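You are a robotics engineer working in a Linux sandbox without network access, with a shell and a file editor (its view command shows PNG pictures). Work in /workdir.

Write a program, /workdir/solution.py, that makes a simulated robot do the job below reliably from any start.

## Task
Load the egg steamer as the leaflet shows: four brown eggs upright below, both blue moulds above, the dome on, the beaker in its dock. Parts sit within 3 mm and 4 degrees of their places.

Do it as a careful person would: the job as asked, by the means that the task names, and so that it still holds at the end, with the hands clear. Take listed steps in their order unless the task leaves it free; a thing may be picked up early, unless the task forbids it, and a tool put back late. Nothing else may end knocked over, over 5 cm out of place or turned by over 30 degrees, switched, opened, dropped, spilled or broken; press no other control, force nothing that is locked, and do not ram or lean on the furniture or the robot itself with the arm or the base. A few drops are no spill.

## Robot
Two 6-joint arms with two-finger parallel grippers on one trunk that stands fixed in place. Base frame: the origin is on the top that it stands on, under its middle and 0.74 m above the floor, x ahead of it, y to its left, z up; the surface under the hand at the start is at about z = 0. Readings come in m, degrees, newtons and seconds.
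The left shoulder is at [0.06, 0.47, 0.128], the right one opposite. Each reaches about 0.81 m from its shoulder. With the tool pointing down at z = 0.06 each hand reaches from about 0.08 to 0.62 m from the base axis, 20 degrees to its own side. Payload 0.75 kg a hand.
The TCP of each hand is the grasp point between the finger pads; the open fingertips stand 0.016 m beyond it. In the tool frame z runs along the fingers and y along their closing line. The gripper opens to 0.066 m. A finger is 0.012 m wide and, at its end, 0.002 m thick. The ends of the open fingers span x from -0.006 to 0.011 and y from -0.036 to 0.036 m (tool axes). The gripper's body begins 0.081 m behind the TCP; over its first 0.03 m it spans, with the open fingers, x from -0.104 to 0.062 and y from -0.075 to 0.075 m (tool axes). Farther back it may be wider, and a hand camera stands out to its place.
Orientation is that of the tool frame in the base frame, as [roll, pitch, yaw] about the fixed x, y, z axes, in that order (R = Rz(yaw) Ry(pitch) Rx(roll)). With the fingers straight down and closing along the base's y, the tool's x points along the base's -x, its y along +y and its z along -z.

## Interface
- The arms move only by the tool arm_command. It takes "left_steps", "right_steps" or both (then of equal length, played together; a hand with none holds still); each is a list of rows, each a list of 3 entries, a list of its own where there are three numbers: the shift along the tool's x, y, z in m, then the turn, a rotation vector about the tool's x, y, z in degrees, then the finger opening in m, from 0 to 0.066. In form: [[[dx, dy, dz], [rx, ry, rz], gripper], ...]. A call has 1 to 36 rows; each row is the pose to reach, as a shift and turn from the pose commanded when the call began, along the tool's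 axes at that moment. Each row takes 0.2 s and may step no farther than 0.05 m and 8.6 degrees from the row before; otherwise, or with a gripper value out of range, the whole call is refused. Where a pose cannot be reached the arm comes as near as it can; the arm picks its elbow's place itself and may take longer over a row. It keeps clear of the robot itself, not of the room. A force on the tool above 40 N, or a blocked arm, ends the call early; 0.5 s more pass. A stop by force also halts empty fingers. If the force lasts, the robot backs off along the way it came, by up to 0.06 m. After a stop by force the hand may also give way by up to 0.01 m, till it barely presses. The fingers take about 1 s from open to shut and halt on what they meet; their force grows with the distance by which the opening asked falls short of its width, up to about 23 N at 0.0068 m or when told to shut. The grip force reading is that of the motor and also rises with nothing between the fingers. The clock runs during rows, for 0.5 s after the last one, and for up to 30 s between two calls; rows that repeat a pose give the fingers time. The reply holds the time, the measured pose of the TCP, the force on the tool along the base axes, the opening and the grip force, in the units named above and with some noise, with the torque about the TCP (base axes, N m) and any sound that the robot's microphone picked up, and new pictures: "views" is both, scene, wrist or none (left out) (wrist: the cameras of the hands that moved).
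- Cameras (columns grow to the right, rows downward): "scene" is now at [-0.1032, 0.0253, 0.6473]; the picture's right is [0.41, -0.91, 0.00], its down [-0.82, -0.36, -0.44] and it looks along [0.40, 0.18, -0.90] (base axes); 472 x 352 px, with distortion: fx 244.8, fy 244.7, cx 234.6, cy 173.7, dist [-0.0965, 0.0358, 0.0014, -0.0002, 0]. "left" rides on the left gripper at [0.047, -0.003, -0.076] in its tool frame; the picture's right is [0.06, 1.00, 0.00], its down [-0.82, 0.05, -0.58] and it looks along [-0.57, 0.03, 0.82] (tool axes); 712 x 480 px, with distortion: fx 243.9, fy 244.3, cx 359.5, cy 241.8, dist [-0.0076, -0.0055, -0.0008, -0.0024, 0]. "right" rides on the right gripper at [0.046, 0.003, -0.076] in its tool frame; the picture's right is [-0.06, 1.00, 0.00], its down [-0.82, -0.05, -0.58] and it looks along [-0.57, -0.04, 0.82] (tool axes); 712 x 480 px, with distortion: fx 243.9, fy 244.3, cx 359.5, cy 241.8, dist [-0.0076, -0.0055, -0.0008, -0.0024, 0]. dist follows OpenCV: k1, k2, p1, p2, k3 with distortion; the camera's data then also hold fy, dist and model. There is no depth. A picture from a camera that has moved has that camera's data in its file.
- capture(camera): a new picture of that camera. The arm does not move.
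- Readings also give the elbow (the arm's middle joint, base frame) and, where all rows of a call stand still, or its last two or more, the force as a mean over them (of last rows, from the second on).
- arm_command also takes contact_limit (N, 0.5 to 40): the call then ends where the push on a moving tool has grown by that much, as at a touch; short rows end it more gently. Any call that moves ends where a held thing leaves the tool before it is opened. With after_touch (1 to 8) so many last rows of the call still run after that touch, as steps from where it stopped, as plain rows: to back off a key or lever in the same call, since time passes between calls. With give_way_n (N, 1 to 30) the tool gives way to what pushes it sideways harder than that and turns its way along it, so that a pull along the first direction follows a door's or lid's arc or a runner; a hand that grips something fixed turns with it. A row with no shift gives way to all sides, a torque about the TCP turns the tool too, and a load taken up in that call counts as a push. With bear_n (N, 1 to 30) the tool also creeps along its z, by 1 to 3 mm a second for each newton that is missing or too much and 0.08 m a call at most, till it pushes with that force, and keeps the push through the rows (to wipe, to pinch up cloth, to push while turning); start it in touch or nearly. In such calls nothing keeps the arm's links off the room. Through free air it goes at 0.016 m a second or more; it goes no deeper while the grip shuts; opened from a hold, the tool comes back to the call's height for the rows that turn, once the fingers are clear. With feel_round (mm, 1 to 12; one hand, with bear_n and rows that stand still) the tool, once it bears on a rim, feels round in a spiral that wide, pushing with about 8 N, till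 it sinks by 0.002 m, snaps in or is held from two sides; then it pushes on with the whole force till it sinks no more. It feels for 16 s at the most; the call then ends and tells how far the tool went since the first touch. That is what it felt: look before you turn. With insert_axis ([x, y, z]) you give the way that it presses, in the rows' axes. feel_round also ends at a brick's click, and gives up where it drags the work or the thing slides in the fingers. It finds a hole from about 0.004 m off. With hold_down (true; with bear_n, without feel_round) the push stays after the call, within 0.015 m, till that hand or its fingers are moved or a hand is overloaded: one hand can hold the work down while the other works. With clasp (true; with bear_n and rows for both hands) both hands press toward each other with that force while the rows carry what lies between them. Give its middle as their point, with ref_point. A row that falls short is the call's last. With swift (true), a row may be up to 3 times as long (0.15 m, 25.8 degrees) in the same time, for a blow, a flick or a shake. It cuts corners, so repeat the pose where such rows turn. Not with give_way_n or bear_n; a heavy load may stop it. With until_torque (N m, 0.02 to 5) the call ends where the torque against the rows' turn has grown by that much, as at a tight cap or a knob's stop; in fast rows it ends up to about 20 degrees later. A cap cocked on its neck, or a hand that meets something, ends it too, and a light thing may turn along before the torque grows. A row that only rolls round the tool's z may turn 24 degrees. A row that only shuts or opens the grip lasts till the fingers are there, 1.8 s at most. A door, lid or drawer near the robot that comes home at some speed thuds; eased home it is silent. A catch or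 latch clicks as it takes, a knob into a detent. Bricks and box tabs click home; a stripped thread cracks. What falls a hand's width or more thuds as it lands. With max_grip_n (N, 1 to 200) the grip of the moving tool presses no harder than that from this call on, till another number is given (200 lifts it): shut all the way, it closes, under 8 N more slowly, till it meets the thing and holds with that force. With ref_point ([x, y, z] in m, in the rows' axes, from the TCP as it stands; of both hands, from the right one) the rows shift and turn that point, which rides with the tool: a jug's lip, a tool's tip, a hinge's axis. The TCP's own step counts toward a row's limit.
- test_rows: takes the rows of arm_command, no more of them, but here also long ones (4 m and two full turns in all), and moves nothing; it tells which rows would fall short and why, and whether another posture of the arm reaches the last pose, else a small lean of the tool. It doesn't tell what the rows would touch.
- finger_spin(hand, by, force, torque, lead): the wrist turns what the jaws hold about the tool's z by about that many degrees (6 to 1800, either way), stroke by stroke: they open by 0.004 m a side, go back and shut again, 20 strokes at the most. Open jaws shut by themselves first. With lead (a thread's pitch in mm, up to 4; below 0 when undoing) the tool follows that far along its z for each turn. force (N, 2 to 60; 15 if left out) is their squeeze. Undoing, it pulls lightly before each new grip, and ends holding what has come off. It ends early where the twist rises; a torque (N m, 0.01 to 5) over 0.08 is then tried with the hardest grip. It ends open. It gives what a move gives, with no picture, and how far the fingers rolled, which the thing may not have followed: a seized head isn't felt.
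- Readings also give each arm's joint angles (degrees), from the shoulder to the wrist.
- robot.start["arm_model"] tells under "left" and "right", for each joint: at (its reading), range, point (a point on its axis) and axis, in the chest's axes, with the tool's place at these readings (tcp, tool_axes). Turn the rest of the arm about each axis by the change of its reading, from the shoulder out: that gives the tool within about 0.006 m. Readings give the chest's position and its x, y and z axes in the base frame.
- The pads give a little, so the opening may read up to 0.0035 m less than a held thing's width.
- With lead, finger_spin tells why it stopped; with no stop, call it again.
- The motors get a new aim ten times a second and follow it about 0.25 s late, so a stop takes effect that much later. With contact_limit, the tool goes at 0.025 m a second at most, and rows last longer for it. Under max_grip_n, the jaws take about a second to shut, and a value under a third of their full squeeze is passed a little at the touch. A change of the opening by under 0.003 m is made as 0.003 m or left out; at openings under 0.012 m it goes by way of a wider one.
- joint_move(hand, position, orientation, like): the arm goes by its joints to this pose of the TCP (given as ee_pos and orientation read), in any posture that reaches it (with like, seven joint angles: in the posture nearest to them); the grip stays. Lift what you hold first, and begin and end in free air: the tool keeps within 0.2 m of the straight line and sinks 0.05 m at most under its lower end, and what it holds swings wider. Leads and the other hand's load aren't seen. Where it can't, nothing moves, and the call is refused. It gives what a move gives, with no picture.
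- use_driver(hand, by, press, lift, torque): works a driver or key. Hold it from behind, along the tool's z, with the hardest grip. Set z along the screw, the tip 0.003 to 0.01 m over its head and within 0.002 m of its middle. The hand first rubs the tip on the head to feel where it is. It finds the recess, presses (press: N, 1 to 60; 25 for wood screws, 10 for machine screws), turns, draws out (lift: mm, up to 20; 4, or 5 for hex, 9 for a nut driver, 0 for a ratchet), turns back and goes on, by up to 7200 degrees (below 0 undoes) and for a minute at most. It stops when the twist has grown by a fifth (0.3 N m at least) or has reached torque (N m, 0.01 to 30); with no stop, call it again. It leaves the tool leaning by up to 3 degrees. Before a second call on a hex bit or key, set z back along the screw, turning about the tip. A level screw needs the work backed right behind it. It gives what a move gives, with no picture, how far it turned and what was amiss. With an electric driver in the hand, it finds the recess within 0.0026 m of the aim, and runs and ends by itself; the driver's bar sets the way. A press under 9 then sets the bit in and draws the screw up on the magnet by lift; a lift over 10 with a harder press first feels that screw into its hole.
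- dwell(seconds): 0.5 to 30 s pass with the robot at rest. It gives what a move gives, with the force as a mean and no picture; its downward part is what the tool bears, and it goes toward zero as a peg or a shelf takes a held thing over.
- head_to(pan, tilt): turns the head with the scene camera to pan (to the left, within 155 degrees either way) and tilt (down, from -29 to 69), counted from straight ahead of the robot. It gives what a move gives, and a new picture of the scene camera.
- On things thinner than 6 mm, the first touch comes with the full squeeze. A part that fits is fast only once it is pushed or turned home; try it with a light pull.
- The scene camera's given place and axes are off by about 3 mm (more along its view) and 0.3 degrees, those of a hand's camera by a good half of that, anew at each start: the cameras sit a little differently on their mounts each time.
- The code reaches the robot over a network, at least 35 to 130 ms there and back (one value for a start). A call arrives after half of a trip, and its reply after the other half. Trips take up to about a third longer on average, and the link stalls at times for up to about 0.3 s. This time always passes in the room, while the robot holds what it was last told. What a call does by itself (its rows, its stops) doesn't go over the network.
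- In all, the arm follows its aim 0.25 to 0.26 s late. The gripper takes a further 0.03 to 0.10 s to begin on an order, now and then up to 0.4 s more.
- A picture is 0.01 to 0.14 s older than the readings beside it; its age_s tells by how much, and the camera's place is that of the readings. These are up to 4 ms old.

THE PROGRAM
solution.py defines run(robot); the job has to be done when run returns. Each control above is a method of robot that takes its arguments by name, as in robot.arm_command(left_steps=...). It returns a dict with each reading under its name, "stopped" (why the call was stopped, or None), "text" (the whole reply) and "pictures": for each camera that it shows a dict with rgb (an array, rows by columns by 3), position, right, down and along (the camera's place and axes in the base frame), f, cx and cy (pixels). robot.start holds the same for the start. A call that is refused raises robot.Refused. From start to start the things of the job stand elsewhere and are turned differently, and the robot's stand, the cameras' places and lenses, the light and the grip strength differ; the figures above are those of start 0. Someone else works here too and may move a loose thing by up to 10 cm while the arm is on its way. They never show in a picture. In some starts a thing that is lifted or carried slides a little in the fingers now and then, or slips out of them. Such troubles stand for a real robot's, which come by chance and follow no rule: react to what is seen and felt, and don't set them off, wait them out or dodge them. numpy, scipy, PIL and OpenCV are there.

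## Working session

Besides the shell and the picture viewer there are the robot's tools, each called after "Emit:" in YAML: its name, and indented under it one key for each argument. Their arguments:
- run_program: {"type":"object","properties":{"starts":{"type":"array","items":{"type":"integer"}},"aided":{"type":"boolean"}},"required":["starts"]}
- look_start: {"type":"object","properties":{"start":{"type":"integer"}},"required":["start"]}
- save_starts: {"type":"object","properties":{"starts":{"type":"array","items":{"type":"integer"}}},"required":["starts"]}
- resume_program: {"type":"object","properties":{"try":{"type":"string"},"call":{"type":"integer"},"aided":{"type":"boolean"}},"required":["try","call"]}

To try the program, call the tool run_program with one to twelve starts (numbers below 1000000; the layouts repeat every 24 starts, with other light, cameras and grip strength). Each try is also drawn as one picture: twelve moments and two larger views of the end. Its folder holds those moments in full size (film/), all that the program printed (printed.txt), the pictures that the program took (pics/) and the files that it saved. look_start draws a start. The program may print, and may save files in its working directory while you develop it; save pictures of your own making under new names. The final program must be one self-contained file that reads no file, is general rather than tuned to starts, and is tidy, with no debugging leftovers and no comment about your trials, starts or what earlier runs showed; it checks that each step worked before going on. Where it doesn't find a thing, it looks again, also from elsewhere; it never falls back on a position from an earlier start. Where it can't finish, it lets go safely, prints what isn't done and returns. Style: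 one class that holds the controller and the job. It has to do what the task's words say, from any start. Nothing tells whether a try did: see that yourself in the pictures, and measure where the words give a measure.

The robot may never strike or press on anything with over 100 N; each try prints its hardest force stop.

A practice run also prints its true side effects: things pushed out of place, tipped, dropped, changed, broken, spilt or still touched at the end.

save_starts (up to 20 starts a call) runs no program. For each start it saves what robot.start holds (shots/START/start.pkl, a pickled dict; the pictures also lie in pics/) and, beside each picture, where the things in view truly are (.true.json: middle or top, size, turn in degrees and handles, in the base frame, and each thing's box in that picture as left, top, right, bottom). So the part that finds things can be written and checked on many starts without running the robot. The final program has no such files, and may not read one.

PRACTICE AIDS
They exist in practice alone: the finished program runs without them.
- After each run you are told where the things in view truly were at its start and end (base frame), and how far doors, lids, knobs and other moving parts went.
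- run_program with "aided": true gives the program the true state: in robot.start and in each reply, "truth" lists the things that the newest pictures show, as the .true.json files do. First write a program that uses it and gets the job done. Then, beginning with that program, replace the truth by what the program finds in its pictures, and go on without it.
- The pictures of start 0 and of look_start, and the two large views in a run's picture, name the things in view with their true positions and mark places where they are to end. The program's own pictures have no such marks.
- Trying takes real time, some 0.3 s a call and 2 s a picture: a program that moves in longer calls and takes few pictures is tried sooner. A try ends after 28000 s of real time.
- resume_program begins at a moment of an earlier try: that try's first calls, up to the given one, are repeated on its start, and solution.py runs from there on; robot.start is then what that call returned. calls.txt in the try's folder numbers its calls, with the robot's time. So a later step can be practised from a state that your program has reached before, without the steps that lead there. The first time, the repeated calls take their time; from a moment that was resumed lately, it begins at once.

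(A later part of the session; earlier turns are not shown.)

```bash
cd /workdir; cat dev/src/p4_job.py | tail -n +401
```

```text
                if pose is foot and fit.match > enough:
                    break

    def looks_of(self, thing, eye):
        """A thing's shape, with the colours that it and the parts in it show to an eye."""
        parts = [(np.eye(4), thing)] + [(rider.on_base, rider) for rider in self.riders(thing)]
        patches, eye = [], moved(inverse(thing.pose), eye[None])[0]
        for pose, part in parts:
            blockers = [(inverse(place), other.model.blocks) for place, other in parts if other is not part]
            for colour, points, weight in part.model.patches:
                shown = unblocked(moved(pose, points), eye, blockers)
                if shown.any() and (weight > 0 or part is thing):
                    patches.append((colour, moved(pose, points[shown]), weight * shown.mean()))
        return Record(**{**vars(thing.model), "patches": patches})

    def candidates(self, view, thing):
        """Poses on the table or in its seat at which a view may show the thing, each with a score."""
        camera, enough = self.camera_pose(view), 0.7 if self.tries else 0.0
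        spacing = 0.005 if thing.model.radius < 0.05 else 0.01
        spots = grid(np.arange(-0.04, 0.68, spacing), np.arange(-0.36, 0.78, spacing), [0])
        if thing.kind == "leaflet":
            spots = spots[(spots[:, X] > 0.4) & (spots[:, Y] > -0.1)]
        looks, spots = self.looks_of(thing, camera[:3, 3]), spots[self.vacant(spots, thing)]
        roughs, near = colour_candidates(view, camera, looks, spots, 3), spots[length((spots - thing.pose[:3, 3])[:, :2]) < 0.12]
        if len(near):
            roughs += [thing.pose] + colour_candidates(view, camera, looks, near, 1)
        for rough in roughs:
            for match, pose in self.stances(view, thing, self.footing(thing, rough[:3, 3]) @ spin(heading(rough)), enough):
                spot = (pose @ thing.model.middle)[:3, 3]
                if self.vacant(spot[None], thing):
                    level = self.footing(thing, spot) @ spin(heading(pose))
                    score = match * colour_scores(view, camera, looks, np.stack([pose, level])).max()
                    yield score, pose if lean(pose) > TOPPLED else level
        for task in self.steps_left()[:1]:
            for seat in self.free_seats(task, thing).values() if task.kind == thing.kind and not self.base.lost else ():
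                for match, pose in self.stances(view, thing, seat, enough):
                    yield match * colour_scores(view, camera, looks, pose), pose

    def search(self, view, thing):
        """Look for a thing all over the table.

        Less is asked of a find near its last place, as parts may cover it, and after failed tries; more is asked
        where a close look has missed it, and of a thing that stood and now seems to lie.
        """
        def credit(pose):
            near = length((pose - thing.pose)[:2, 3]) < 0.12
            turned = thing.model.period and abs(wrapped(heading(pose) - heading(thing.pose), thing.model.period)) > 30 * DEG
            misses = sum(length(pose[:3, 3] - missed) < 0.01 for missed in thing.misses)
            fallen = on_table(thing.pose) and lean(pose) > TOPPLED
            return (1 + near * (0.2 if turned else 0.4)) * 0.75 ** (misses + fallen)

        finds = [(score * credit(pose), pose) for score, pose in self.candidates(view, thing)]
        score, pose = max(finds, key=lambda find: find[0], default=(0, None))
        if score > SOUGHT[thing.kind][1] * 0.88 ** min(self.tries, 5):
            self.find_at(thing, pose)

    def note_overview(self, view):
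        """Keep the scene camera's view, and see how far the table goes on the left, where a wall stands."""
        camera, sides = self.camera_pose(view), np.arange(self.table_edge, 0.9, 0.005)
        pixels = project(view, moved(inverse(camera), grid(sides, np.arange(0, 0.7, 0.01), [0])[:, [1, 0, 2]]))
        plain = (colour_maps(view, camera)["table"][cells(view, pixels)] > 0.3) & in_sight(view, pixels)
        known = np.cumprod(plain.reshape(len(sides), -1).mean(1) > 0.25).sum()
        self.overview, self.table_edge = view, sides[max(known - 1, 0)]

    def review(self, view):
        """Check the loose things against a view, and search it for those that are lost."""
        if view.arm is None:
            self.note_overview(view)
        loose = [thing for thing in self.things if not thing.holder and thing.seat is None]
        for thing in loose:
            if not thing.lost and thing.kind != "leaflet" and self.measure(view, thing) is False:
                self.lose(thing)
        for thing in loose:
            if thing.lost:
                self.search(view, thing)

    def look_round(self, needed):
        """Review the table; while something is missing, again with the arms aside and then through the hands' cameras.

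        What was sought in vain like this is only sought again when its kind is needed.
        """
        def lookouts():
            yield None
            for arm in self.arms:
                self.park(arm)
            yield None
            for arm in self.arms:
                spots = [(x, share * arm.links.shoulder[Y]) for x, share in ((0.3, 0.6), (0.17, 0.35), (0.15, 1.1), (0.42, 0.9))]
                for spot in [self.base.pose[:2, 3] + (0.02, 0)] * (not self.base.lost) + spots:
                    pose = frame((*spot, 0.24)) @ pointing(0)
                    if not arm.held and self.reachable(arm, pose) and self.attempt(self.travel, arm, pose):
                        yield arm
                self.park(arm)

        for arm in lookouts():
            self.review(self.look(arm))
            if not any(thing.lost and (thing.kind in needed or not thing.sought) for thing in self.things):
                return
        for thing in self.things:
            thing.sought = thing.lost

    def bare_spots(self, thing):
        """Upright poses, well apart, at which the last overview shows room to set a thing down."""
        view, room = self.overview, thing.model.radius + 0.012
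        camera = self.camera_pose(view)
        spots = grid(np.arange(0.06, 0.5, 0.01), np.arange(-0.15, 0.65, 0.01), [0])
        for other in self.arms:
            spots = spots[length(spots[:, :2] - other.links.shoulder[:2]) > 0.12 + room]
        spots = spots[self.vacant(spots, thing, room)]
        pixels = project(view, moved(inverse(camera) @ frame(spots), np.vstack([ring(disc(r / MM), 0) for r in (room / 2, room)]) * MM))
        plain = (colour_maps(view, camera)["table"][cells(view, pixels)] > 0.3) | ~in_sight(view, pixels)
        spots = spots[plain.mean(-1) > 0.9]
        ranks = sum(self.vacant(spots, thing, room + more).astype(float) for more in (0.01, 0.02, 0.03))
        chosen = []
        while len(spots) and ranks.max() >= 0:
            chosen.append(spots[ranks.argmax()])
            ranks[length(spots - chosen[-1]) < 0.06] = -1
        return list(frame(np.reshape(chosen, (-1, 3)), about(Z, heading(self.place_of(thing)))))

    # ------------------------------------------------------------------------ room to move

    def reachable(self, arm, poses):
        joints = joints_for(arm.links, poses)
        span = length(poses[..., :3, 3] - arm.links.hand * poses[..., :3, Z] - arm.links.shoulder)
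        within = (joints > arm.links.limits[:, 0] + 7 * DEG) & (joints < arm.links.limits[:, 1] - 7 * DEG)
        return within.all(-1) & (span < REACH + MM) & (joints[..., 4] > 14 * DEG) & (abs(joints[..., 3]) < 100 * DEG)

    def feasible(self, arm, path):
        return within_reach(arm.links, path, self.table_edge - 0.042)

    def clearance(self, arm, poses, gap, apart=(), cargo=False):
        """The least room round the hand, the arm and, with cargo, the held thing at each of these tool poses."""
        points, extra = hand_points(gap)
        if cargo and arm.held:
            skin = moved(arm.held.pose, arm.held.model.skin)
            points, extra = np.vstack([points, skin]), np.r_[extra, np.zeros(len(skin))]
        limbs = chain(arm.links, joints_for(arm.links, poses))
        forearm = limbs.wrist[:, None] + np.linspace(0, 1, 9)[:, None] * (limbs.elbow - limbs.wrist)[:, None]
        crook = limbs.crook[:, None] + np.array([[-0.03], [0.03]]) * limbs.axes[1][:, None]
        points, extra = np.concatenate([moved(poses, points), forearm, crook], 1), np.r_[extra, np.full(9, 0.04), 0.025, 0.025]
        obstacles = [(np.eye(4), MAST)] + [(frame(other.links.shoulder * [1, 1, 0]), TURRET) for other in self.arms]
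        obstacles += [(thing.pose, thing.model.blocks) for thing in self.things
                      if not thing.lost and not thing.holder and not any(thing is other for other in apart)]
        room = np.minimum(np.minimum(points[..., Z], self.table_edge + WALL_GAP - points[..., Y]), 0.03 + extra)
        for pose, blocks in obstacles:
            local = moved(inverse(pose), points)
            low = np.c_[blocks[:, :2] - blocks[:, 2:4], blocks[:, 5]].min(0)
            high = np.c_[blocks[:, :2] + blocks[:, 2:4], blocks[:, 6]].max(0)
            near = length(local - np.clip(local, low, high)) < room
            room[near] = np.minimum(room[near], distance_from(blocks, local[near]))
        return (room - extra).min(-1)

    def whim(self, count=None):
        """Chance costs that grow with the failed tries, so that a choice that failed isn't made over and over."""
        return 0.3 * max(self.tries - 1, 0) * self.random.random(count)

    def effort(self, arm, poses, gap, apart=(), rise=0.03):
        """How awkward it is to work at each of these tool poses and to come down to it; infinite if it can't be done."""
        flat = poses.reshape(-1, 4, 4)
        efforts = np.full(len(flat), np.inf)
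        able = self.reachable(arm, flat) & self.reachable(arm, raised(flat, rise)) & (flat[:, Z, Z] < -0.45)
        if able.any():
            room = np.minimum(self.clearance(arm, flat[able], gap, apart), self.clearance(arm, raised(flat[able], rise), gap, apart))
            joints = joints_for(arm.links, flat[able])
            span = length(chain(arm.links, joints).wrist - arm.links.shoulder)
            efforts[able] = (np.where(room > 1.5 * MM, 2 * np.maximum(1 - room / 0.012, 0) ** 2, np.inf)
                             + np.maximum(span - 0.54, 0) / 0.04 + np.maximum(30 * DEG - joints[:, 4], 0) / (15 * DEG)
                             + 0.15 * joints[:, 5] ** 2 + 0.5 * joints[:, 3] ** 2 + 1.25 * (np.pi - lean(flat[able])) ** 2
                             + self.whim(len(joints)))
        return efforts.reshape(poses.shape[:-2])

    def fall_risk(self, arm, poses):
        """What it would cost if a delicate part slipped from the fingers at each of these tool poses."""
        if not is_delicate(arm.held):
            return np.zeros(len(poses))
        spots = (poses @ arm.held.pose @ arm.held.model.middle)[:, :3, 3]
        floor = np.zeros(len(spots))
        for thing in self.things:
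            if not thing.lost and not thing.holder:
                under = block_distances(thing.model.blocks, moved(inverse(thing.pose), spots)[:, None]) < 0
                floor = np.maximum(floor, (under * (thing.pose[Z, 3] + thing.model.blocks[:, 6])).max(-1))
        return np.clip((spots[:, Z] - arm.held.model.height / 2 - floor - SAFE_FALL) / 0.02, 0, 1)

    def paths(self, arm, start, goal):
        """Ways from one tool pose to another: up, across and down, the lowest and most direct first."""
        swing = heading(goal @ inverse(start))
        options = itertools.product((0, 0.02, 0.04, 0.07, 0.11, 0.16), (0, 0.04, -0.04, 0.09, -0.09, 0.16, -0.16), (True, False))
        for extra, bulge, level in sorted(options, key=lambda option: option[0] + 0.7 * abs(option[1])):
            heights = extra + (np.full(2, max(start[Z, 3], goal[Z, 3])) if level else np.r_[start[Z, 3], goal[Z, 3]])
            up, down = (upward(end, height - end[Z, 3]) for end, height in zip((start, goal), heights))
            for turn in (swing, swing - np.sign(swing) * 2 * np.pi)[:1 + (abs(swing) > 45 * DEG)]:
                yield self.feasible(arm, np.concatenate([up, arc(up[-1], down[-1], turn, (bulge, bulge)), down[::-1]]))

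    def low_paths(self, arm, start, goal, spare):
        """Ways for a delicate part that rise only where they have no room to spare, the least risky first."""
        turn = heading(goal @ inverse(start))
        roll = np.diff(joints_for(arm.links, arc(start, goal, turn, (0, 0)))[:, 5])
        turn -= np.sign(turn) * 2 * np.pi * (abs(roll).max() > np.pi)
        run, ways = length((goal - start)[:2, 3]), []
        shares = (0, 0.3, -0.3, 0.65, -0.65) if run > 0.08 else (0,)
        for bulges in grid(shares, shares) * min(run, 0.3):
            across = self.feasible(arm, arc(start, goal, turn, bulges))
            across[:, Z, 3] = min(start[Z, 3], goal[Z, 3]) + 0.01 * (run > 0.08)
            across[[0, -1], Z, 3] = start[Z, 3], goal[Z, 3]
            tight = np.ones(len(across), bool)
            while tight.any() and across[:, Z, 3].max() < max(start[Z, 3], goal[Z, 3]) + 0.06:
                tight[tight] = spare(across[tight])[1] < MM
                across[tight, Z, 3] += 0.008
            if not tight.any():
                apart = length(across[:, None, :2, 3] - across[:, :2, 3])
                across[:, Z, 3] = (across[:, Z, 3] - 1.5 * apart).max(1)
                up, down = (upward(end, top - end[Z, 3]) for end, top in ((start, across[0, Z, 3]), (goal, across[-1, Z, 3])))
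                path = self.feasible(arm, np.concatenate([up, across, down[::-1]]))
                ways.append((length(np.diff(path[:, :3, 3], axis=0)) @ (1 + 8 * self.fall_risk(arm, path[1:])), path))
        return [path for _, path in sorted(ways, key=lambda way: way[0])]

    def detours(self, arm, start, goal):
        """Ways that run straight in the joints' angles, through a posture picked by chance."""
        for scatter in np.linspace(0, 25 * DEG, 150):
            up, down = (self.feasible(arm, upward(end, self.random.uniform(0, 0.08))) for end in (start, goal))
            first, last = joints_for(arm.links, np.stack([up[-1], down[-1]]))
            via = self.random.normal(first + self.random.random(6) * (last - first), scatter)
            legs = [np.linspace(*leg, 2 + int(length(leg[1] - leg[0]) / (3 * DEG))) for leg in ((first, via), (via, last))]
            yield np.concatenate([up, chain(arm.links, np.vstack(legs)).tool, down[::-1]])

    def route(self, arm, goal):
        """A path to the goal with room all the way, or else the best one that is nowhere tighter than at its ends."""
        start = self.tool_pose(arm)
        gap = max(arm.gap, arm.opening)
        ends = self.clearance(arm, np.stack([start, goal]), gap, cargo=True)

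        def spare(poses):
            """The room at these poses, and how much more that is than is wanted there."""
            room = self.clearance(arm, poses, gap, cargo=True)
            from_ends = length(poses[:, None, :3, 3] - [start[:3, 3], goal[:3, 3]])
            return room, room - np.minimum((ends - 2 * MM + 0.25 * np.maximum(from_ends - 0.02, 0)).min(1), 0.02)

        def roomiest(paths):
            best = -0.02, None
            for path in paths:
                for stride in (6, 1):
                    room, surplus = np.min(spare(path[::stride]), 1)
                    if surplus <= best[0] or room < min(ends.min() - 3 * MM, 5 * MM):
                        break
                else:
                    best = surplus, path
                    if surplus > 0:
                        break
            return best[1]

        all_known = not any(thing.lost and thing.kind != "leaflet" for thing in self.things)
        low = self.low_paths(arm, start, goal, spare) if is_delicate(arm.held) and all_known else []
        for paths in (itertools.chain(low, self.paths(arm, start, goal)), self.detours(arm, start, goal)):
            found = roomiest(path for path in paths if within_limits(arm.links, path))
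            if found is not None:
                return found
        raise RuntimeError(f"no clear way for the {arm.name} hand")

    # ------------------------------------------------------------------------ moving

    def lag_terms(self, arm, joints, side):
        """What the joints' lag grows with. Side is the way that each joint last turned, or 0."""
        torques = weight_torques(arm.links, joints, self.load(arm))
        return np.stack([-torques, side, side * abs(torques)])

    def forget_aim(self, arm):
        """The commanded pose isn't read, so it is guessed at the start and after a stop."""
        arm.aim = chain(arm.links, arm.joints + (arm.lag * self.lag_terms(arm, arm.joints, np.zeros(6))).sum(0)).tool
        arm.lag_doubt[:6, :6] += seen_from(inverse(arm.aim), spread(4, 0.7))

    def learn_lag(self, arm, side):
        """Correct the commanded pose and the lag by how far the joints that turned ended behind their aims."""
        aims = joints_for(arm.links, NUDGES @ arm.aim)
        response = (aims[1:] - aims[0]).T / NUDGE
        terms = self.lag_terms(arm, arm.joints, side)
        scatter = seen_from(inverse(arm.aim), spread(0.6, 0.15))
        arm.lag_doubt[:6, :6] += 0.05 * scatter
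        slopes = np.hstack([-response, *map(np.diag, terms)])
        noise = response @ scatter @ response.T + np.diag(np.where(side, 0.08 * DEG, 0.6 * DEG) ** 2)
        surprise = aims[0] - arm.joints - (arm.lag * terms).sum(0)
        if abs(surprise).max() > 10 * DEG:
            self.forget_aim(arm)
            raise RuntimeError(f"the {arm.name} arm fell short of its aim")
        strain = surprise @ np.linalg.solve(slopes @ arm.lag_doubt @ slopes.T + noise, surprise)
        arm.lag_doubt[:6, :6] += 0.5 * max(strain - 15, 0) * scatter
        gain = np.linalg.solve(slopes @ arm.lag_doubt @ slopes.T + noise, slopes @ arm.lag_doubt).T
        change = gain @ surprise
        arm.aim, arm.lag = pose_of(change[:6]) @ arm.aim, arm.lag + change[6:].reshape(LAG.shape)
        arm.lag_doubt -= gain @ slopes @ arm.lag_doubt
        arm.lag_doubt[:6, :6] += 0.3 * np.outer(change[:6], change[:6])

    def command(self, arm, aims):
        """Send these commanded tool poses as rows, in calls that each turn the tool by less than half a turn."""
        while aims:
            twists = itertools.takewhile(lambda twist: length(twist[3:]) < 170 * DEG, twist_of(inverse(arm.aim) @ aims[:36]))
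            rows = [[twist[:3].tolist(), (twist[3:] / DEG).tolist(), arm.opening] for twist in twists]
            reply = self.note(self.robot.arm_command(**{arm.name + "_steps": rows}, views="none", max_grip_n=arm.squeeze))
            arm.aim, aims = aims[len(rows) - 1], aims[len(rows):]
            if reply["stopped"]:
                self.forget_aim(arm)
                raise RuntimeError(f"the {arm.name} arm was stopped: {reply['stopped']}")

    def follow(self, arm, path, pace=ROW_SHIFT, free=True):
        """Lead the tool along true poses, aiming ahead of the joints by their lag. In free air, learn that lag."""
        if not within_limits(arm.links, np.array([self.tool_pose(arm), *path])):
            raise RuntimeError(f"a joint of the {arm.name} arm would run into its limit")
        joints = np.vstack([arm.joints, self.readings_for(arm, np.array(path))])
        tools = chain(arm.links, joints).tool
        steps = twist_of(inverse(tools[:-1]) @ tools[1:])
        run = np.r_[0, np.cumsum(np.maximum(length(steps[:, :3]) / pace, length(steps[:, 3:]) / ROW_TURN) + 1e-6)]
        shares = np.linspace(0, 1, 2 + int(1.4 * run[-1]))[1:]
        shares -= 0.4 * np.sin(2 * np.pi * shares) / (2 * np.pi)
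        aims, reached, turned, side = [arm.aim], arm.joints, arm.joints, np.zeros(6)
        for here in np.stack([np.interp(shares * run[-1], run, column) for column in joints.T], -1):
            turning = abs(here - reached) > 0.06 * DEG
            turned = np.where(turning & (side * (here - reached) < 0), reached, turned)
            side, reached = np.where(turning, np.sign(here - reached), side), np.where(turning, here, reached)
            aim = chain(arm.links, here + (arm.lag * self.lag_terms(arm, here, side)).sum(0)).tool
            twist = twist_of(inverse(aims[-1]) @ aim)
            count = 1 + int(max(length(twist[:3]) / 0.048, length(twist[3:]) / (8.3 * DEG)))
            aims += list(aims[-1] @ pose_of(np.arange(1, count + 1)[:, None] / count * twist))
        self.command(arm, aims[1:] + aims[-1:])
        if free:
            self.learn_lag(arm, side * (side * (arm.joints - turned) > (1.2 if pace >= GENTLE_SHIFT else 0.2) * DEG))

    def travel(self, arm, goal):
        self.follow(arm, self.route(arm, goal), GENTLE_SHIFT if is_delicate(arm.held) else ROW_SHIFT)

    def glide(self, arm, goal, pace=0.012, free=True):
        """Go straight to a pose near by."""
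        start = self.tool_pose(arm)
        twist = twist_of(inverse(start) @ goal)
        if length(twist[:3]) > 0.07 or length(twist[3:]) > 25 * DEG:
            raise RuntimeError(f"the {arm.name} hand is too far from its goal")
        self.follow(arm, start @ pose_of(np.linspace(0, 1, 2 + int(length(twist[:3]) / 0.01))[1:, None] * twist), pace, free)

    def settle(self, arm, goal, tolerance, point=np.eye(4)):
        """Go to a pose near by, and correct till a point that rides with the tool is within the tolerance sideways."""
        for _ in range(3):
            self.glide(arm, goal)
            miss = twist_of(inverse(goal @ point) @ self.tool_pose(arm) @ point)
            shift = (goal @ point)[:3, :3] @ miss[:3]
            if length(shift[:2]) < tolerance and abs(shift[Z]) < 2 * tolerance and length(miss[3:]) < tolerance / 0.07:
                return

    def touch_down(self, arm, goal):
        """Lower the tool to the goal in short stages, but stop at a touch. Tells how far above the goal it ended."""
        while True:
            left = max(self.tool_pose(arm)[Z, 3] - goal[Z, 3] - 5.5 * MM, 0.0)
            left *= left > 1.5 * MM
            self.glide(arm, raised(goal, left), 0.004, free=False)
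            short = self.tool_pose(arm)[Z, 3] - goal[Z, 3]
            if not left or short - left > TOUCH * (1 if arm.force[Z] > TOUCH_FORCE else 2.3):
                return short

    def rise(self, arm, height):
        """Go straight up, as far as the arm reaches."""
        self.follow(arm, self.feasible(arm, upward(self.tool_pose(arm), height)), 0.015)

    def set_fingers(self, arm, opening, squeeze=FULL_GRIP):
        arm.opening, arm.squeeze = float(min(opening, WIDE_OPEN)), squeeze
        self.command(arm, [arm.aim] * 3)

    def park(self, arm):
        if length(self.tool_pose(arm)[:3, 3] - arm.rest[:3, 3]) > 0.05:
            self.travel(arm, arm.rest)
```

```bash
cd /workdir; cat /tmp/s33.py; cat tools/rp.py; cat dev/devlog.py; cat runs/038_start70/printed.txt | head -60; cat tools/tr.sh
```

```text
import sys; sys.path.insert(0,'/workdir/tools')
from rp import *
R=load('034_start62')
j,v=state(R,158)
e=[t for t in j.things if t.kind=='egg' and t.true['tilt']>50][0]
ev=[x for x in R.EV if x['ev']=='fit' and x['kind']=='egg' and x['call']==158][-1]
P=ev['camera']@ev['fit'].pose; P[:3,3]+=np.array(e.true['centre'])-(P@e.model.middle)[:3,3]; e.pose=P
j.note_overview(state(R,161)[1]) if state(R,161)[1].arm is None else None
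arm=j.arms[0];hold=GRIPS['egg']
pitches=np.r_[hold.pitches,TOPPLED_PITCHES]
picks=e.pose@j.grasps('egg',pitches)
print(lean(P)/DEG, hold.opening,hold.narrow)
flat=picks.reshape(-1,4,4);ok=j.reachable(arm,flat)&(flat[:,2,2]<-.45)&(abs(flat[:,2,1])<.25)
for name,apart in (('all',[e]),('no mould',[e]+j.of_kind('mould')),('no base',[e,j.base]+j.of_kind('rack')+j.of_kind('pan'))):
  for op in (hold.opening,hold.narrow,.047):
    room=np.full(len(flat),-1.);room[ok]=j.clearance(arm,flat[ok],op,apart)
    room=room.reshape(picks.shape[:2]);print(name,round(op*1e3),[(int(p/DEG),round(r*1e3,1)) for p,r in zip(pitches,room.max(1)) if r>-1 and p>0])
# free grasps from above
mid=middle_of(e)
for op in (.066,.052):
  G=frame(mid)@pointing(np.arange(0,360,15)*DEG)@frame((0,0,-.009))
  print(op,(j.clearance(arm,G,op,[e])*1e3).round(0)[:12],(j.clearance(arm,G,op,[e])*1e3).round(0)[12:])
im=cv2.imread(R.pic[158]);cv2.imwrite('/tmp/a.png',im)
task=STEPS[2]
for t in j.things:
    if t.kind in('pan','rack') or t.kind=='egg' and t is not e: t.seat=0
import time;t0=time.time();w=j.direct_way(task,e,e.pose);print(w.effort,w.opening,w.arm.name,lean(e.pose@w.grasp)/DEG,time.time()-t0)
w.arm.held=e;e.holder=w.arm;e.taken_from=e.pose;e.pose=inverse(w.grasp)
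for g in j.goals(task,e,e.taken_from): print(round(g.slant/DEG),j.best_placing(w.arm,g).effort)
"""replay helper: job, view at a call of an aided run, things at true poses"""
from ev import *
class Bot:
    Refused=Exception
    def __init__(s,R):
        s.start=dict(R.LOG[0][2]); s.start['pictures']={c:{**p,'rgb':cv2.imread(f'{R.d}/pics/000_{c}.png')[:,:,::-1].copy()} for c,p in s.start['pictures'].items()}
    def capture(s,camera): return s.reply
def truth_at(R,call):
    T={}
    for n,kw,r in R.LOG[:call+1]:
        ts=[t for t in r.get('truth') or [] if t['name'] in KIND]
        for t in ts:
            k=KIND[t['name']];L=T.setdefault(k,[]);c=np.array(t['centre'])
            d=[length(np.array(o['centre'])-c) if not any(o is u for u in ts) else 9 for o in L]
            if len(L)<SOUGHT[k][0] and (not d or min(d)>.02): L.append(t)
            elif min(d)<9: L[int(np.argmin(d))]=t
    return T
def state(R,call,calibrated=True):
    bot=Bot(R);j=SteamerLoader(bot)
    for n,kw,r in R.LOG[1:call+1]: j.note(r)
    ev=[e for e in R.EV if e['ev']=='fit' and e['call']<=call]
    if calibrated and ev: j.errors=ev[-1]['errors'].copy(); j.doubt[:42,:42]*=0.02
    n,kw,r=R.LOG[call];cam,p=next(iter(r['pictures'].items()))
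    bot.reply={'pictures':{cam:{**p,'rgb':cv2.imread(R.pic[call])[:,:,::-1].copy()}}}
    v=j.look({'left':j.arms[0],'right':j.arms[1],'scene':None}[cam])
    for k,L in truth_at(R,call).items():
        for th,t in zip([x for x in j.things if x.kind==k],L):
            j.assume(th,true_things([t])[0][1],spread(1,1));th.true=t;th.fresh=False
    return j,v


# ======================================================================= DEV LOGGING (not in the final program)
import pickle, traceback, time
np.set_printoptions(precision=1, suppress=True, linewidth=200)
LOG, EVENTS = [], []
TRACE = None
U6 = np.repeat([MM, DEG], 3)


import os
DROP, STOP = {}, None   # HOOKS
SEED = int(os.getcwd().split('start')[-1]) if 'start' in os.getcwd() else 0


class Tap:
    def __init__(s, robot):
        s.robot, s.start, s.t, s.Refused = robot, robot.start, 0, robot.Refused
        s.keep('start', {}, robot.start)

    def keep(s, name, kw, r):
        s.t = r.get('t', s.t)
        LOG.append((name, kw, {**r, 'pictures': {c: {k: v for k, v in p.items() if k != 'rgb'} for c, p in r.get('pictures', {}).items()}}))

    def __getattr__(s, name):
        def call(**kw):
            r = getattr(s.robot, name)(**kw)
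            s.keep(name, kw, r)
            return r
        return call


class Dev(SteamerLoader):
    fits = []

    def say(s, *a):
        print(f'[{len(LOG) - 1} t{s.robot.t:.0f}]', *a, file=TRACE, flush=True)

    def truth(s, thing):
        ts = LOG[-1][2].get('truth') or []
        word = {'base': 'steamer base', 'egg': 'brown egg', 'holder': 'egg holder'}.get(thing.kind, thing.kind)
        c = moved(s.place_of(thing), np.array([(0, 0, thing.model.height / 2)]))[0]
        ts = [t for t in ts if word in t['name']]
        if not ts:
            return ''
        t = min(ts, key=lambda t: length(t['centre'] - c))
        return f"| true {np.array(t['centre']) * 1e3} tilt {t['tilt']} est-true {(c - t['centre']) * 1e3}"

    def fit(s, view, thing, *a, **k):
        f = super().fit(view, thing, *a, **k)
        s.fits.append(f)
        if f:
            f.joints = view.arm and view.joints
        return f

    def absorb(s, view, thing, fit):
        EVENTS.append(dict(ev='fit', call=len(LOG) - 1, arm=view.arm and view.arm.name, joints=view.arm and view.joints, kind=thing.kind, slot=thing.slot.start, held=bool(thing.holder),
                           load=s.load(view.arm) if view.arm else 0, fit=fit, seat=thing.seat, guess=s.relation(view, thing)[0], place=s.place_of(thing), errors=s.errors.copy(),
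                           others=[(o.kind, s.place_of(o)) for o in s.things if o is not thing and not o.lost], camera=s.camera_pose(view), gap=view.arm and view.arm.gap))
        super().absorb(view, thing, fit)

    def measure(s, view, thing, *a, **k):
        s.fits = []
        guess = s.relation(view, thing)[0]
        r = super().measure(view, thing, *a, **k)
        fs = [f for f in s.fits if f]
        EVENTS.append(dict(ev='measure', call=len(LOG) - 1, arm=view.arm and view.arm.name, kind=thing.kind, result=r, guess=guess, fits=fs, gap=view.arm and view.arm.gap,
                           others=[(o.kind, inverse(s.camera_pose(view)) @ s.place_of(o)) for o in s.things if o is not thing and not o.lost]))
        if fs and (view.arm or not r) or a and a[0] is not None:
            s.say('   see', view.arm.name[0] if view.arm else 'S', thing.kind + '*' * bool(thing.holder), r, *[f'n{f.count} m{f.match:.2f} s{f.strain:.0f}' for f in fs],
                  twist_of(inverse(guess) @ fs[-1].pose) / U6 if fs else '', s.truth(thing) if thing.kind != 'base' else '')
        return r

    def candidates(s, view, thing, *a, **k):
        s.cands = list(super().candidates(view, thing, *a, **k))
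        return s.cands

    def search(s, view, thing, *a, **k):
        super().search(view, thing, *a, **k)
        s.say('search', view.arm.name[0] if view.arm else 'S', thing.kind, not thing.lost, thing.pose[:3, 3] * 1e3, round(heading(thing.pose) / DEG), [round(float(x), 2) for x in sorted((x[0] for x in s.cands), reverse=True)[:3]])

    def misfit(s, thing, seat):
        r = super().misfit(thing, seat)
        d = twist_of(inverse(seat) @ s.place_of(thing) @ spin(-heading(inverse(seat) @ s.place_of(thing))))
        if r[0] < 0.03: s.say('MISFIT', thing.kind + '*' * bool(thing.holder), r / [MM, MM, DEG, DEG], d[:5] / U6[:5], s.truth(thing))
        return r

    def touch_down(s, arm, goal):
        r = super().touch_down(arm, goal)
        s.say('TOUCH', round(r / MM, 1))
        return r

    def attempt(s, action, *a):
        def traced(*a):
            try:
                action(*a)
            except Exception as e:
                s.say('TROUBLE', e)
                raise
        return super().attempt(traced, *a)

    def choose(s, task):
        t = time.process_time()
        w = super().choose(task)
        s.say('CHOOSE', task.kind, w.arm.name, round(w.effort, 2), 'cpu', round(time.process_time() - t, 1))
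        return w

    def follow(s, arm, path, *a, **k):
        before = arm.joints, arm.aim, arm.lag.copy()
        try:
            super().follow(arm, path, *a, **k)
        finally:
            T = s.tool_pose(arm)
            EVENTS.append(dict(ev='move', call=len(LOG) - 1, arm=arm.name, before=before, joints=arm.joints, aim=arm.aim, goal=path[-1], got=T, load=s.load(arm), a=a, k=k,
                               want=s.readings_for(arm, path[-1])))
            s.say('  move', arm.name[0], path[-1][:3, 3] * 1e3, 'miss', (T[:3, 3] - path[-1][:3, 3]) * 1e3, twist_of(T @ inverse(path[-1]))[3:] / DEG, 'F', LOG[-1][2].get(arm.name + '_force'))

    def set_fingers(s, arm, *a, **k):
        super().set_fingers(arm, *a, **k)
        s.say('  fingers', a, 'gap', arm.gap, LOG[-1][2][arm.name + '_finger_force'])

    def approach(s, way):
        arm, thing = way.arm, way.thing
        grasp = super().approach(way)
        T = thing.pose @ grasp
        s.say('TAKE', arm.name, thing.kind, thing.pose[:3, 3] * 1e3, 'joints', joints_for(arm.links, T) / DEG, 'lean', round(180 - lean(T) / DEG))
        return grasp

    def lead_in(s, arm, entry):
        r = super().lead_in(arm, entry)
        s.say('LEAD', r, s.truth(arm.held))
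        return r

    def insert(s, arm, task, placing):
        super().insert(arm, task, placing)
        thing, host, hold = arm.held, s.host_of(task), GRIPS[task.kind]
        rg = np.random.default_rng(SEED)
        for k in range(DROP.get('re' + task.kind, 0)):
            seat = host.pose @ task.seats[0]
            turn = heading(inverse(seat) @ s.place_of(thing))
            turn -= wrapped(turn, np.pi)
            s.glide(arm, raised(seat @ spin(turn), task.entry + 0.012) @ inverse(thing.pose))
            s.check_hold(arm, host)
            err = np.r_[rg.uniform(-1.2, 1.2, 2), rg.uniform(-.5, .5), 0, 0, rg.uniform(-.4, .4)] * U6
            seat = host.pose @ task.seats[0] @ spin(turn) @ pose_of(err)
            s.lead_in(arm, raised(seat, task.entry))
            F = np.array(arm.force)
            short = s.touch_down(arm, raised(seat, -hold.press) @ inverse(thing.pose))
            s.check_hold(arm, host)
            s.say('RETRY', task.kind, err[[0, 1, 2, 5]] / U6[[0, 1, 2, 5]], 'F', F, 'short', round(short / MM, 1), s.misfit(thing, host.pose @ task.seats[0]) / [MM, MM, DEG, DEG], 'base', s.base.pose[:2, 3] * 1e3)
        if DROP.get('re' + task.kind):
            s.glide(arm, raised(s.tool_pose(arm), 0.02))
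            super().insert(arm, task, placing)

    def put_in(s, arm, task, placing):
        index = placing.goal
        s.say('PUT', arm.name, arm.held.kind, index.seat, index.drop, round(index.slant / DEG), 'effort', round(placing.effort, 2), 'joints', joints_for(arm.links, placing.tool) / DEG)
        return super().put_in(arm, task, placing)

    def steps_left(s):
        left = [t for t in super().steps_left() if t.kind not in DROP.get('skip', ())]
        return [] if left and left[0].kind == STOP else left

    def settle_turn(s, view, thing):
        h = heading(thing.pose)
        super().settle_turn(view, thing)
        if thing.model.period: s.say('VOTE', thing.kind, round(h / DEG), '->', round(heading(thing.pose) / DEG), np.round(thing.votes), thing.fresh)

    def settle_stance(s, view, thing):
        P = thing.pose
        super().settle_stance(view, thing)
        if thing.pose is not P:
            s.say('STANCE TAKE', thing.kind, round(lean(P) / DEG), '->', round(lean(thing.pose) / DEG), round(np.arctan2(thing.pose[1, 2], thing.pose[0, 2]) / DEG), s.truth(thing))

    def best_grasp(s, arm, thing, start, goals):
        if DROP.get('ends') and thing.kind == 'egg' and lean(start) > 1.2 and middle_of(thing)[2] < .03 and not getattr(thing, 'laid', 0):
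            plain, n = s.effort, []
            s.effort = lambda arm, poses, gap, *a, **k: plain(arm, poses, gap, *a, **k) + (np.inf if poses.ndim == 4 and gap != WIDE_OPEN else 0)
            try:
                return super().best_grasp(arm, thing, start, goals)
            finally:
                del s.effort
        return super().best_grasp(arm, thing, start, goals)

    def deliver(s, arm, task):
        thing = arm.held
        if DROP.get(thing.kind) and not getattr(thing, 'dropped', 0):
            DROP[thing.kind] -= 1
            thing.dropped = 1
            rg = np.random.default_rng(SEED * 10 + DROP[thing.kind])
            spots = [p for p in s.bare_spots(thing) if p[0, 3] < 0.33] + [thing.taken_from]
            for i in rg.permutation(len(spots)):
                a = rg.uniform(0, 7)
                tilt = pose_of([0, 0, 0, 0.4 * np.cos(a), 0.4 * np.sin(a), 0]) if thing.model.toppled else pose_of([0, 0, 0, 0.15 * np.cos(a), 0.15 * np.sin(a), 0])
                pl = s.best_placing(arm, goal_at(raised(spots[i], 0.02 if thing.model.toppled and thing.kind != 'mould' else 0.04) @ tilt), True)
                if pl.effort < 3:
                    s.travel(arm, pl.tool)
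                    s.set_fingers(arm, GRIPS[thing.kind].width + 0.02)
                    s.robot.dwell(seconds=1)
                    s.rise(arm, 0.05)
                    raise RuntimeError('DEV drop')
        super().deliver(arm, task)

    def set_down(s, arm, spots):
        s.say('SETDOWN', arm.name, arm.held.kind, len(spots))
        arm.held.laid = 1
        return super().set_down(arm, spots)


def run(robot):
    global TRACE
    TRACE = open('trace.txt', 'w')
    job = Dev(Tap(robot))
    t0 = time.process_time()
    try:
        job.run()
    except Exception:
        print(traceback.format_exc())
    for arm in job.arms:
        job.say(arm.name, 'errors', np.round(job.errors[arm.slot][:6] / DEG, 2).tolist(), np.round(job.errors[arm.slot][6:12] / DEG, 2).tolist(), job.errors[arm.slot][12:18] / U6, np.round(arm.lag / DEG, 2).tolist())
    print('cpu', time.process_time() - t0, 'calls', len(LOG), 'pictures', sum(n == 'capture' for n, _, _ in LOG))
    pickle.dump((LOG, EVENTS), open('log.pkl', 'wb'))
Trouble: the egg isn't where it was
Trouble: DEV drop
Trouble: the egg isn't where it was
Trouble: DEV drop
Trouble: the egg isn't where it was
Trouble: the egg isn't where it was
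Trouble: the left arm was stopped: stopped in row 4 (left hand): the held thing left the tool; the commanded pose is now the measured one
Trouble: the egg isn't where it was
Trouble: there is no way to bring the egg to its place
Trouble: there is no way to bring the egg to its place
Trouble: there is no way to bring the egg to its place
Trouble: there is no way to bring the egg to its place
Trouble: there is no way to bring the egg to its place
Trouble: there is no way to bring the egg to its place
Trouble: there is no way to bring the egg to its place
Trouble: there is no way to bring the egg to its place
Trouble: there is no way to bring the egg to its place
Trouble: there is no way to bring the egg to its place
Trouble: there is no way to bring the egg to its place
Trouble: there is no way to bring the egg to its place
Trouble: there is no way to bring the egg to its place
Trouble: there is no way to bring the egg to its place
Trouble: there is no way to bring the egg to its place
Trouble: there is no way to bring the egg to its place
Trouble: there is no way to bring the egg to its place
Trouble: there is no way to bring the egg to its place
Not done: egg, tier, mould, dome, beaker.
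cpu 261.284475578 calls 367 pictures 160
#!/bin/sh
# tr.sh RUN [from [to]] : compact trace; env ALL=1 shows all
f=$(ls -d /workdir/runs/$1*)/trace.txt
awk -v a=${2:-0} -v b=${3:-99999} -v all=${ALL:-0} '{n=substr($1,2)+0} n>=a&&n<=b { if(all==2 || (all==1 && !/  move/) || /TAKE|PUT|TOUCH|MISFIT|TROUBLE|SETDOWN|False|fingers \(0,/ ) print }' $f | sed 's/  */ /g; s/\[ /[/g; s/ \]/]/g' | cut -c1-${C:-170}
```

```bash
cd /workdir; ALL=1 C=190 tools/tr.sh 038_start70 270 325 | cut -c1-190 | head -90
```

```text
[271 t647] see l rack True n44 m0.87 s1 [0.1 -0. 0.1 -0.2 0.2 0.] | true [356. 195. 75.] tilt 0 est-true [4.2 2.3 0.5]
[271 t647] see l egg True n39 m0.86 s0 [0.4 0.1 -0.3 0.4 0.5 0.5] | true [386. 161. 67.] tilt 1 est-true [5.4 2.4 -1.]
[273 t652] see l rack True n45 m0.83 s7 [0.2 -0.2 -1.7 0.3 0.1 0.2] | true [356. 195. 75.] tilt 0 est-true [4. 2.3 0.5]
[273 t652] see l egg True n40 m0.83 s1 [-0.6 0.6 -0.6 0.9 -0.6 0.2] | true [386. 161. 67.] tilt 1 est-true [4.9 2.8 -0.4]
[273 t652] MISFIT egg [0.4 0.6 0.3 0.] [0.3 0.2 0.6 0.2 0.2] | true [386. 161. 67.] tilt 1 est-true [4.9 2.8 -0.4]
[274 t652] CHOOSE egg left 1.74 cpu 0.5
[276 t658] see l egg True n40 m0.89 s2 [-0. 1.1 -0.5 -0.9 -0.7 0.1] | true [295. -62. 31.] tilt 0 est-true [6.1 0.8 -0.]
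[278 t659] see l egg True n40 m0.88 s0 [0.2 -0.4 0.6 -1. -0.6 -0.2] | true [295. -62. 31.] tilt 0 est-true [6.1 0.8 -0.]
[278 t659] TAKE left egg [301.1 -61.2 3.] joints [-66. 43. 60.4 1.2 64.6 -5.5] lean 12
[281 t662] see l egg True n33 m0.72 s2 [-1.2 2.1 0.8 3.8 2. -2.6] | true [295. -62. 31.] tilt 0 est-true [6.1 0.9 -0.]
[282 t665] fingers (0, 13) gap 0.042 11.3
[283 t667] TROUBLE the left arm was stopped: stopped in row 4 (left hand): the held thing left the tool; the commanded pose is now the measured one
[284 t669] fingers (0.0361,) gap 0.0356 0.0
[285 t669] see S dome None n43 m0.51 s36 [-20.4 19. 19.2 2.9 -3.9 -3.9] | true [278. 555. 34.] tilt 0 est-true [3.1 10.7 -0.5]
[285 t669] search S egg True [221.2 -25.4 16.4] -169 [0.24, 0.22, 0.22]
[288 t686] see r egg False n40 m0.18 s2 n40 m0.22 s1 [3.7 0.1 -4.2 -2.9 -0.5 -0.8] | true [295. -61. 31.] tilt 3 est-true [-95.3 30.8 2.7]
[288 t686] TROUBLE the egg isn't where it was
[289 t686] search S egg False [221.2 -25.4 16.4] -169 [0.16, 0.16, 0.12]
[291 t697] search S egg True [300.9 -60.9 3.] 0 [0.46, 0.46, 0.45]
[293 t708] see r egg True n40 m0.80 s2 [-0.1 -0.6 -2. -1.4 1.5 -2.1] | true [295. -61. 31.] tilt 3 est-true [6.3 0.5 -0.]
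[295 t713] see r rack True n69 m0.65 s3 [-0.4 -3.8 2.3 0.1 0.1 0.1] | true [356. 195. 75.] tilt 0 est-true [4.1 2.5 0.8]
[295 t713] see r egg True n40 m0.77 s3 [0.4 -2.9 -1.6 -6.2 -0.5 0.5] | true [295. -61. 31.] tilt 3 est-true [5.8 0.2 -0.]
[295 t713] CHOOSE egg left 2.02 cpu 0.5
[298 t727] see l egg True n40 m0.89 s1 [1.1 -1.4 0.6 -3.8 -2. -0.6] | true [295. -61. 31.] tilt 3 est-true [5.8 0.3 -0.]
[300 t728] see l egg True n40 m0.89 s2 [0.7 -1.7 0.6 -3.5 -2. -3.5] | true [295. -61. 31.] tilt 3 est-true [5.8 0.3 -0.]
[300 t728] TAKE left egg [300.8 -60.7 3.] joints [-65.6 42.8 60.7 -0. 64.4 0.1] lean 12
[304 t732] see l egg True n36 m0.74 s2 [-0.2 -0.5 0.9 -0.8 -0.1 1.4] | true [295. -61. 31.] tilt 3 est-true [5.7 0.4 -0.]
[308 t736] see l egg True n34 m0.75 s0 [-0.3 -0. 0.2 -0.1 0.4 -1.] | true [295. -61. 31.] tilt 3 est-true [5.7 0.4 -0.]
[310 t737] see l egg True n34 m0.73 s0 [-0.3 0.3 -0.2 0.8 0.7 -1.1] | true [295. -61. 31.] tilt 3 est-true [5.7 0.4 -0.]
[311 t740] fingers (0, 13) gap 0.0422 11.3
[313 t741] see l egg* True n24 m0.48 s2 n24 m0.47 s0 [0.8 -1. 0.7 -2.8 -1.3 0.7] | true [296. -62. 60.] tilt 3 est-true [4.9 1.4 0.6]
[313 t741] PUT left egg 3 0.0 0 effort 1.02 joints [-31.4 12.5 104.4 -11.5 56.7 62.7]
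[315 t747] see l rack True n82 m0.78 s1 [0.2 -0.3 0.1 -0.1 -0.3 0.1] | true [356. 195. 75.] tilt 0 est-true [4. 2.4 0.8]
[317 t752] see l rack True n47 m0.62 s1 [-0.2 -0.2 -0.7 -0.2 -0. -0.1] | true [356. 195. 75.] tilt 0 est-true [4. 2.4 0.8]
[317 t752] see l egg* True n24 m0.61 s3 [1.4 -0.3 1. -1.6 -3.2 -0.2] | true [392. 223. 91.] tilt 3 est-true [4.5 1.3 -0.6]
[320 t756] TOUCH 1.0
[321 t756] see l rack True n33 m0.76 s4 [-0.1 -0.5 0.2 0.4 -0.1 -0.1] | true [356. 195. 75.] tilt 0 est-true [4.1 2.3 0.8]
[321 t756] see l egg* None n18 m0.80 s2 [-1.4 0.8 0. 1.1 2.6 0.2] | true [393. 221. 67.] tilt 3 est-true [4.2 2.4 -0.6]
[321 t756] MISFIT egg* [0. 0.1 0.1 0.] [0. 0. -0.3 -0. 0.1] | true [393. 221. 67.] tilt 3 est-true [4.2 2.4 -0.6]
[322 t758] fingers (0.04933333333333334,) gap 0.0492 0.1
[325 t762] see l rack True n86 m0.77 s1 [-0.1 -0.5 -0.9 -0. 0.1 0.1] | true [356. 195. 75.] tilt 0 est-true [4.1 2.3 0.8]
[325 t762] see l egg True n40 m0.97 s1 [-0. -0.2 -0.5 -2.3 -1.1 0.] | true [393. 221. 67.] tilt 3 est-true [4.7 2.8 -0.8]
```

```bash
cd /workdir; ALL=1 C=190 tools/tr.sh 038_start70 326 345 | cut -c1-190 | head -50;  ALL=1 C=190 tools/tr.sh 038_start70 150 262 | grep -E "TROUBLE|STANCE|search|CHOOSE|SETDOWN|False"
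```

```text
[327 t767] see l rack True n28 m0.80 s1 [0.1 0.4 0.2 0.2 -0. -0.1] | true [356. 195. 75.] tilt 0 est-true [4.1 2.2 0.8]
[327 t767] see l egg True n40 m0.90 s2 [1. 0.4 -0.4 -0.8 -0.5 0.2] | true [393. 221. 67.] tilt 3 est-true [4.9 2.9 -0.]
[327 t767] MISFIT egg [0.9 0.4 2.2 0.] [0.6 -0.4 0.4 -2.2 -0.] | true [393. 221. 67.] tilt 3 est-true [4.9 2.9 -0.]
[328 t767] TROUBLE there is no way to bring the egg to its place
[329 t767] TROUBLE there is no way to bring the egg to its place
[330 t767] TROUBLE there is no way to bring the egg to its place
[332 t774] search S leaflet True [524.8 225.3 0.] -1 [0.37, 0.37, 0.37]
[332 t774] search S base True [362.1 201.7 0.] -6 [0.5, 0.5, 0.49]
[332 t774] search S holder True [265.2 -28.4 0.] 4 [0.83, 0.82, 0.82]
[332 t774] search S dome True [281.4 564.9 0.] 100 [0.67, 0.66, 0.66]
[332 t774] search S tier True [420.3 -38.9 0.] 87 [0.64, 0.63, 0.63]
[332 t774] search S pan True [237.9 379.5 0.] 84 [0.91, 0.91, 0.91]
[332 t774] search S egg True [327.8 102.6 0.] 0 [0.69, 0.69, 0.68]
[332 t774] search S mould True [126. 2.8 0.] 0 [0.9, 0.9, 0.9]
[332 t774] search S mould True [149.2 91.5 0.] 0 [0.9, 0.9, 0.9]
[332 t774] search S beaker True [161.3 221.8 0.] 0 [0.39, 0.38, 0.38]
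[334 t790] STANCE TAKE egg 0 -> 108 35 | true [326. 99. 22.] tilt 107 est-true [5.3 1.6 -0.5]
[334 t790] see l egg True n40 m0.85 s0 [0.9 -0.4 0.4 -0.5 -1.1 0.4] | true [326. 99. 22.] tilt 107 est-true [5.4 1.6 -0.6]
[336 t796] see l rack True n45 m0.67 s1 [-1.1 -4.5 0.3 -0.1 -0. 0.1] | true [356. 195. 75.] tilt 0 est-true [4.2 2.9 0.3]
[336 t796] see l egg True n33 m0.90 s2 [-0.1 0.7 -1.1 -0.1 0. -1.5] | true [326. 99. 22.] tilt 107 est-true [4.3 2.1 0.6]
[336 t796] TROUBLE there is no way to bring the egg to its place
[337 t796] TROUBLE there is no way to bring the egg to its place
[338 t796] TROUBLE there is no way to bring the egg to its place
[339 t796] TROUBLE there is no way to bring the egg to its place
[341 t805] search S leaflet True [524.8 225.3 0.] 0 [0.38, 0.37, 0.37]
[341 t805] search S base True [362.1 200.5 0.] -6 [0.47, 0.47, 0.42]
[341 t805] search S holder True [265.2 -28.4 0.] 4 [0.82, 0.82, 0.82]
[341 t805] search S dome True [281.2 564.7 0.] 99 [0.66, 0.66, 0.66]
[341 t805] search S tier True [420.4 -39. 0.] 87 [0.63, 0.63, 0.63]
[341 t805] search S pan True [237.9 379.4 0.] 84 [0.92, 0.92, 0.91]
[341 t805] search S egg True [327.9 102.6 0.] 0 [0.68, 0.68, 0.64]
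[341 t805] search S mould True [126. 2.8 0.] 0 [0.9, 0.9, 0.9]
[341 t805] search S mould True [149.2 91.5 0.] 0 [0.9, 0.9, 0.9]
[341 t805] search S beaker True [161.2 221.8 0.] 0 [0.39, 0.38, 0.38]
[343 t822] see l rack True n27 m0.79 s0 [0.7 -2.2 -0.2 0. -0.3 -0.2] | true [356. 195. 75.] tilt 0 est-true [6. 3.8 0.]
[343 t822] STANCE TAKE egg 0 -> 108 35 | true [326. 99. 22.] tilt 107 est-true [6.3 2.9 0.2]
[343 t822] see l egg True n40 m0.96 s0 [0.2 0. 0.1 0.3 -0.1 1.2] | true [326. 99. 22.] tilt 107 est-true [6.3 2.9 0.2]
[345 t827] see l rack True n25 m0.90 s1 [-1.1 -0.3 0.4 0.3 0.3 -0.2] | true [356. 195. 75.] tilt 0 est-true [5.2 3.4 0.3]
[345 t827] see l egg True n31 m0.94 s1 [0.8 -0.3 -0.7 -1.4 0.1 -1.2] | true [326. 99. 22.] tilt 107 est-true [5.5 3. 0.8]
[345 t827] TROUBLE there is no way to bring the egg to its place
[166 t402] CHOOSE egg left 1.21 cpu 0.7
[179 t430] TROUBLE DEV drop
[180 t430] search S egg True [287.9 87.8 25.7] -146 [0.61, 0.61, 0.58]
[184 t442] CHOOSE egg left 5.35 cpu 3.6
[212 t481] CHOOSE egg left 2.22 cpu 0.3
[221 t495] SETDOWN left egg 42
[228 t509] CHOOSE egg left 0.39 cpu 0.7
[230 t514] see l egg False n40 m0.31 s10 n32 m0.37 s17 [34. -9.3 -2.5 3.4 0.3 -13.2] | true [326. 99. 22.] tilt 107 est-true [-36. -19. 6.]
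[230 t514] TROUBLE the egg isn't where it was
[231 t514] search S egg True [254.6 11.5 3.] 0 [0.25, 0.23, 0.22]
[233 t525] see l egg False n40 m0.23 s6 n40 m0.26 s3 [12.4 -3. -1.7 -0.5 3.5 4.5] | true [295. -62. 31.] tilt 0 est-true [-40.4 73.5 0.]
[233 t525] TROUBLE the egg isn't where it was
[235 t533] search S leaflet True [524.5 225.3 0.] 0 [0.39, 0.36, 0.36]
[235 t533] search S base True [361.3 201.9 0.] -6 [0.43, 0.43, 0.43]
[235 t533] search S holder True [265.2 -28.5 0.] 3 [0.64, 0.64, 0.64]
[235 t533] search S dome True [281. 564.9 0.] 100 [0.68, 0.68, 0.68]
[235 t533] search S tier True [419.6 -38.5 0.] 87 [0.62, 0.62, 0.62]
[235 t533] search S pan True [237.7 379.6 0.] 84 [0.92, 0.92, 0.92]
[235 t533] search S egg True [177.3 -138.4 0.] 0 [0.89, 0.89, 0.89]
[235 t533] search S egg True [327.6 102.7 0.] 0 [0.72, 0.72, 0.42]
[235 t533] search S egg True [300.6 -61.4 3.] 0 [0.43, 0.42, 0.42]
[235 t533] search S mould True [125.9 2.8 0.] 0 [0.9, 0.9, 0.9]
[235 t533] search S mould True [149.1 91.5 0.] 0 [0.89, 0.89, 0.89]
[235 t533] search S beaker True [161.1 221.8 0.] 0 [0.37, 0.37, 0.36]
[242 t582] STANCE TAKE egg 0 -> 106 36 | true [326. 99. 22.] tilt 107 est-true [5.3 2.6 -0.3]
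[249 t605] CHOOSE egg left 1.67 cpu 0.7
```

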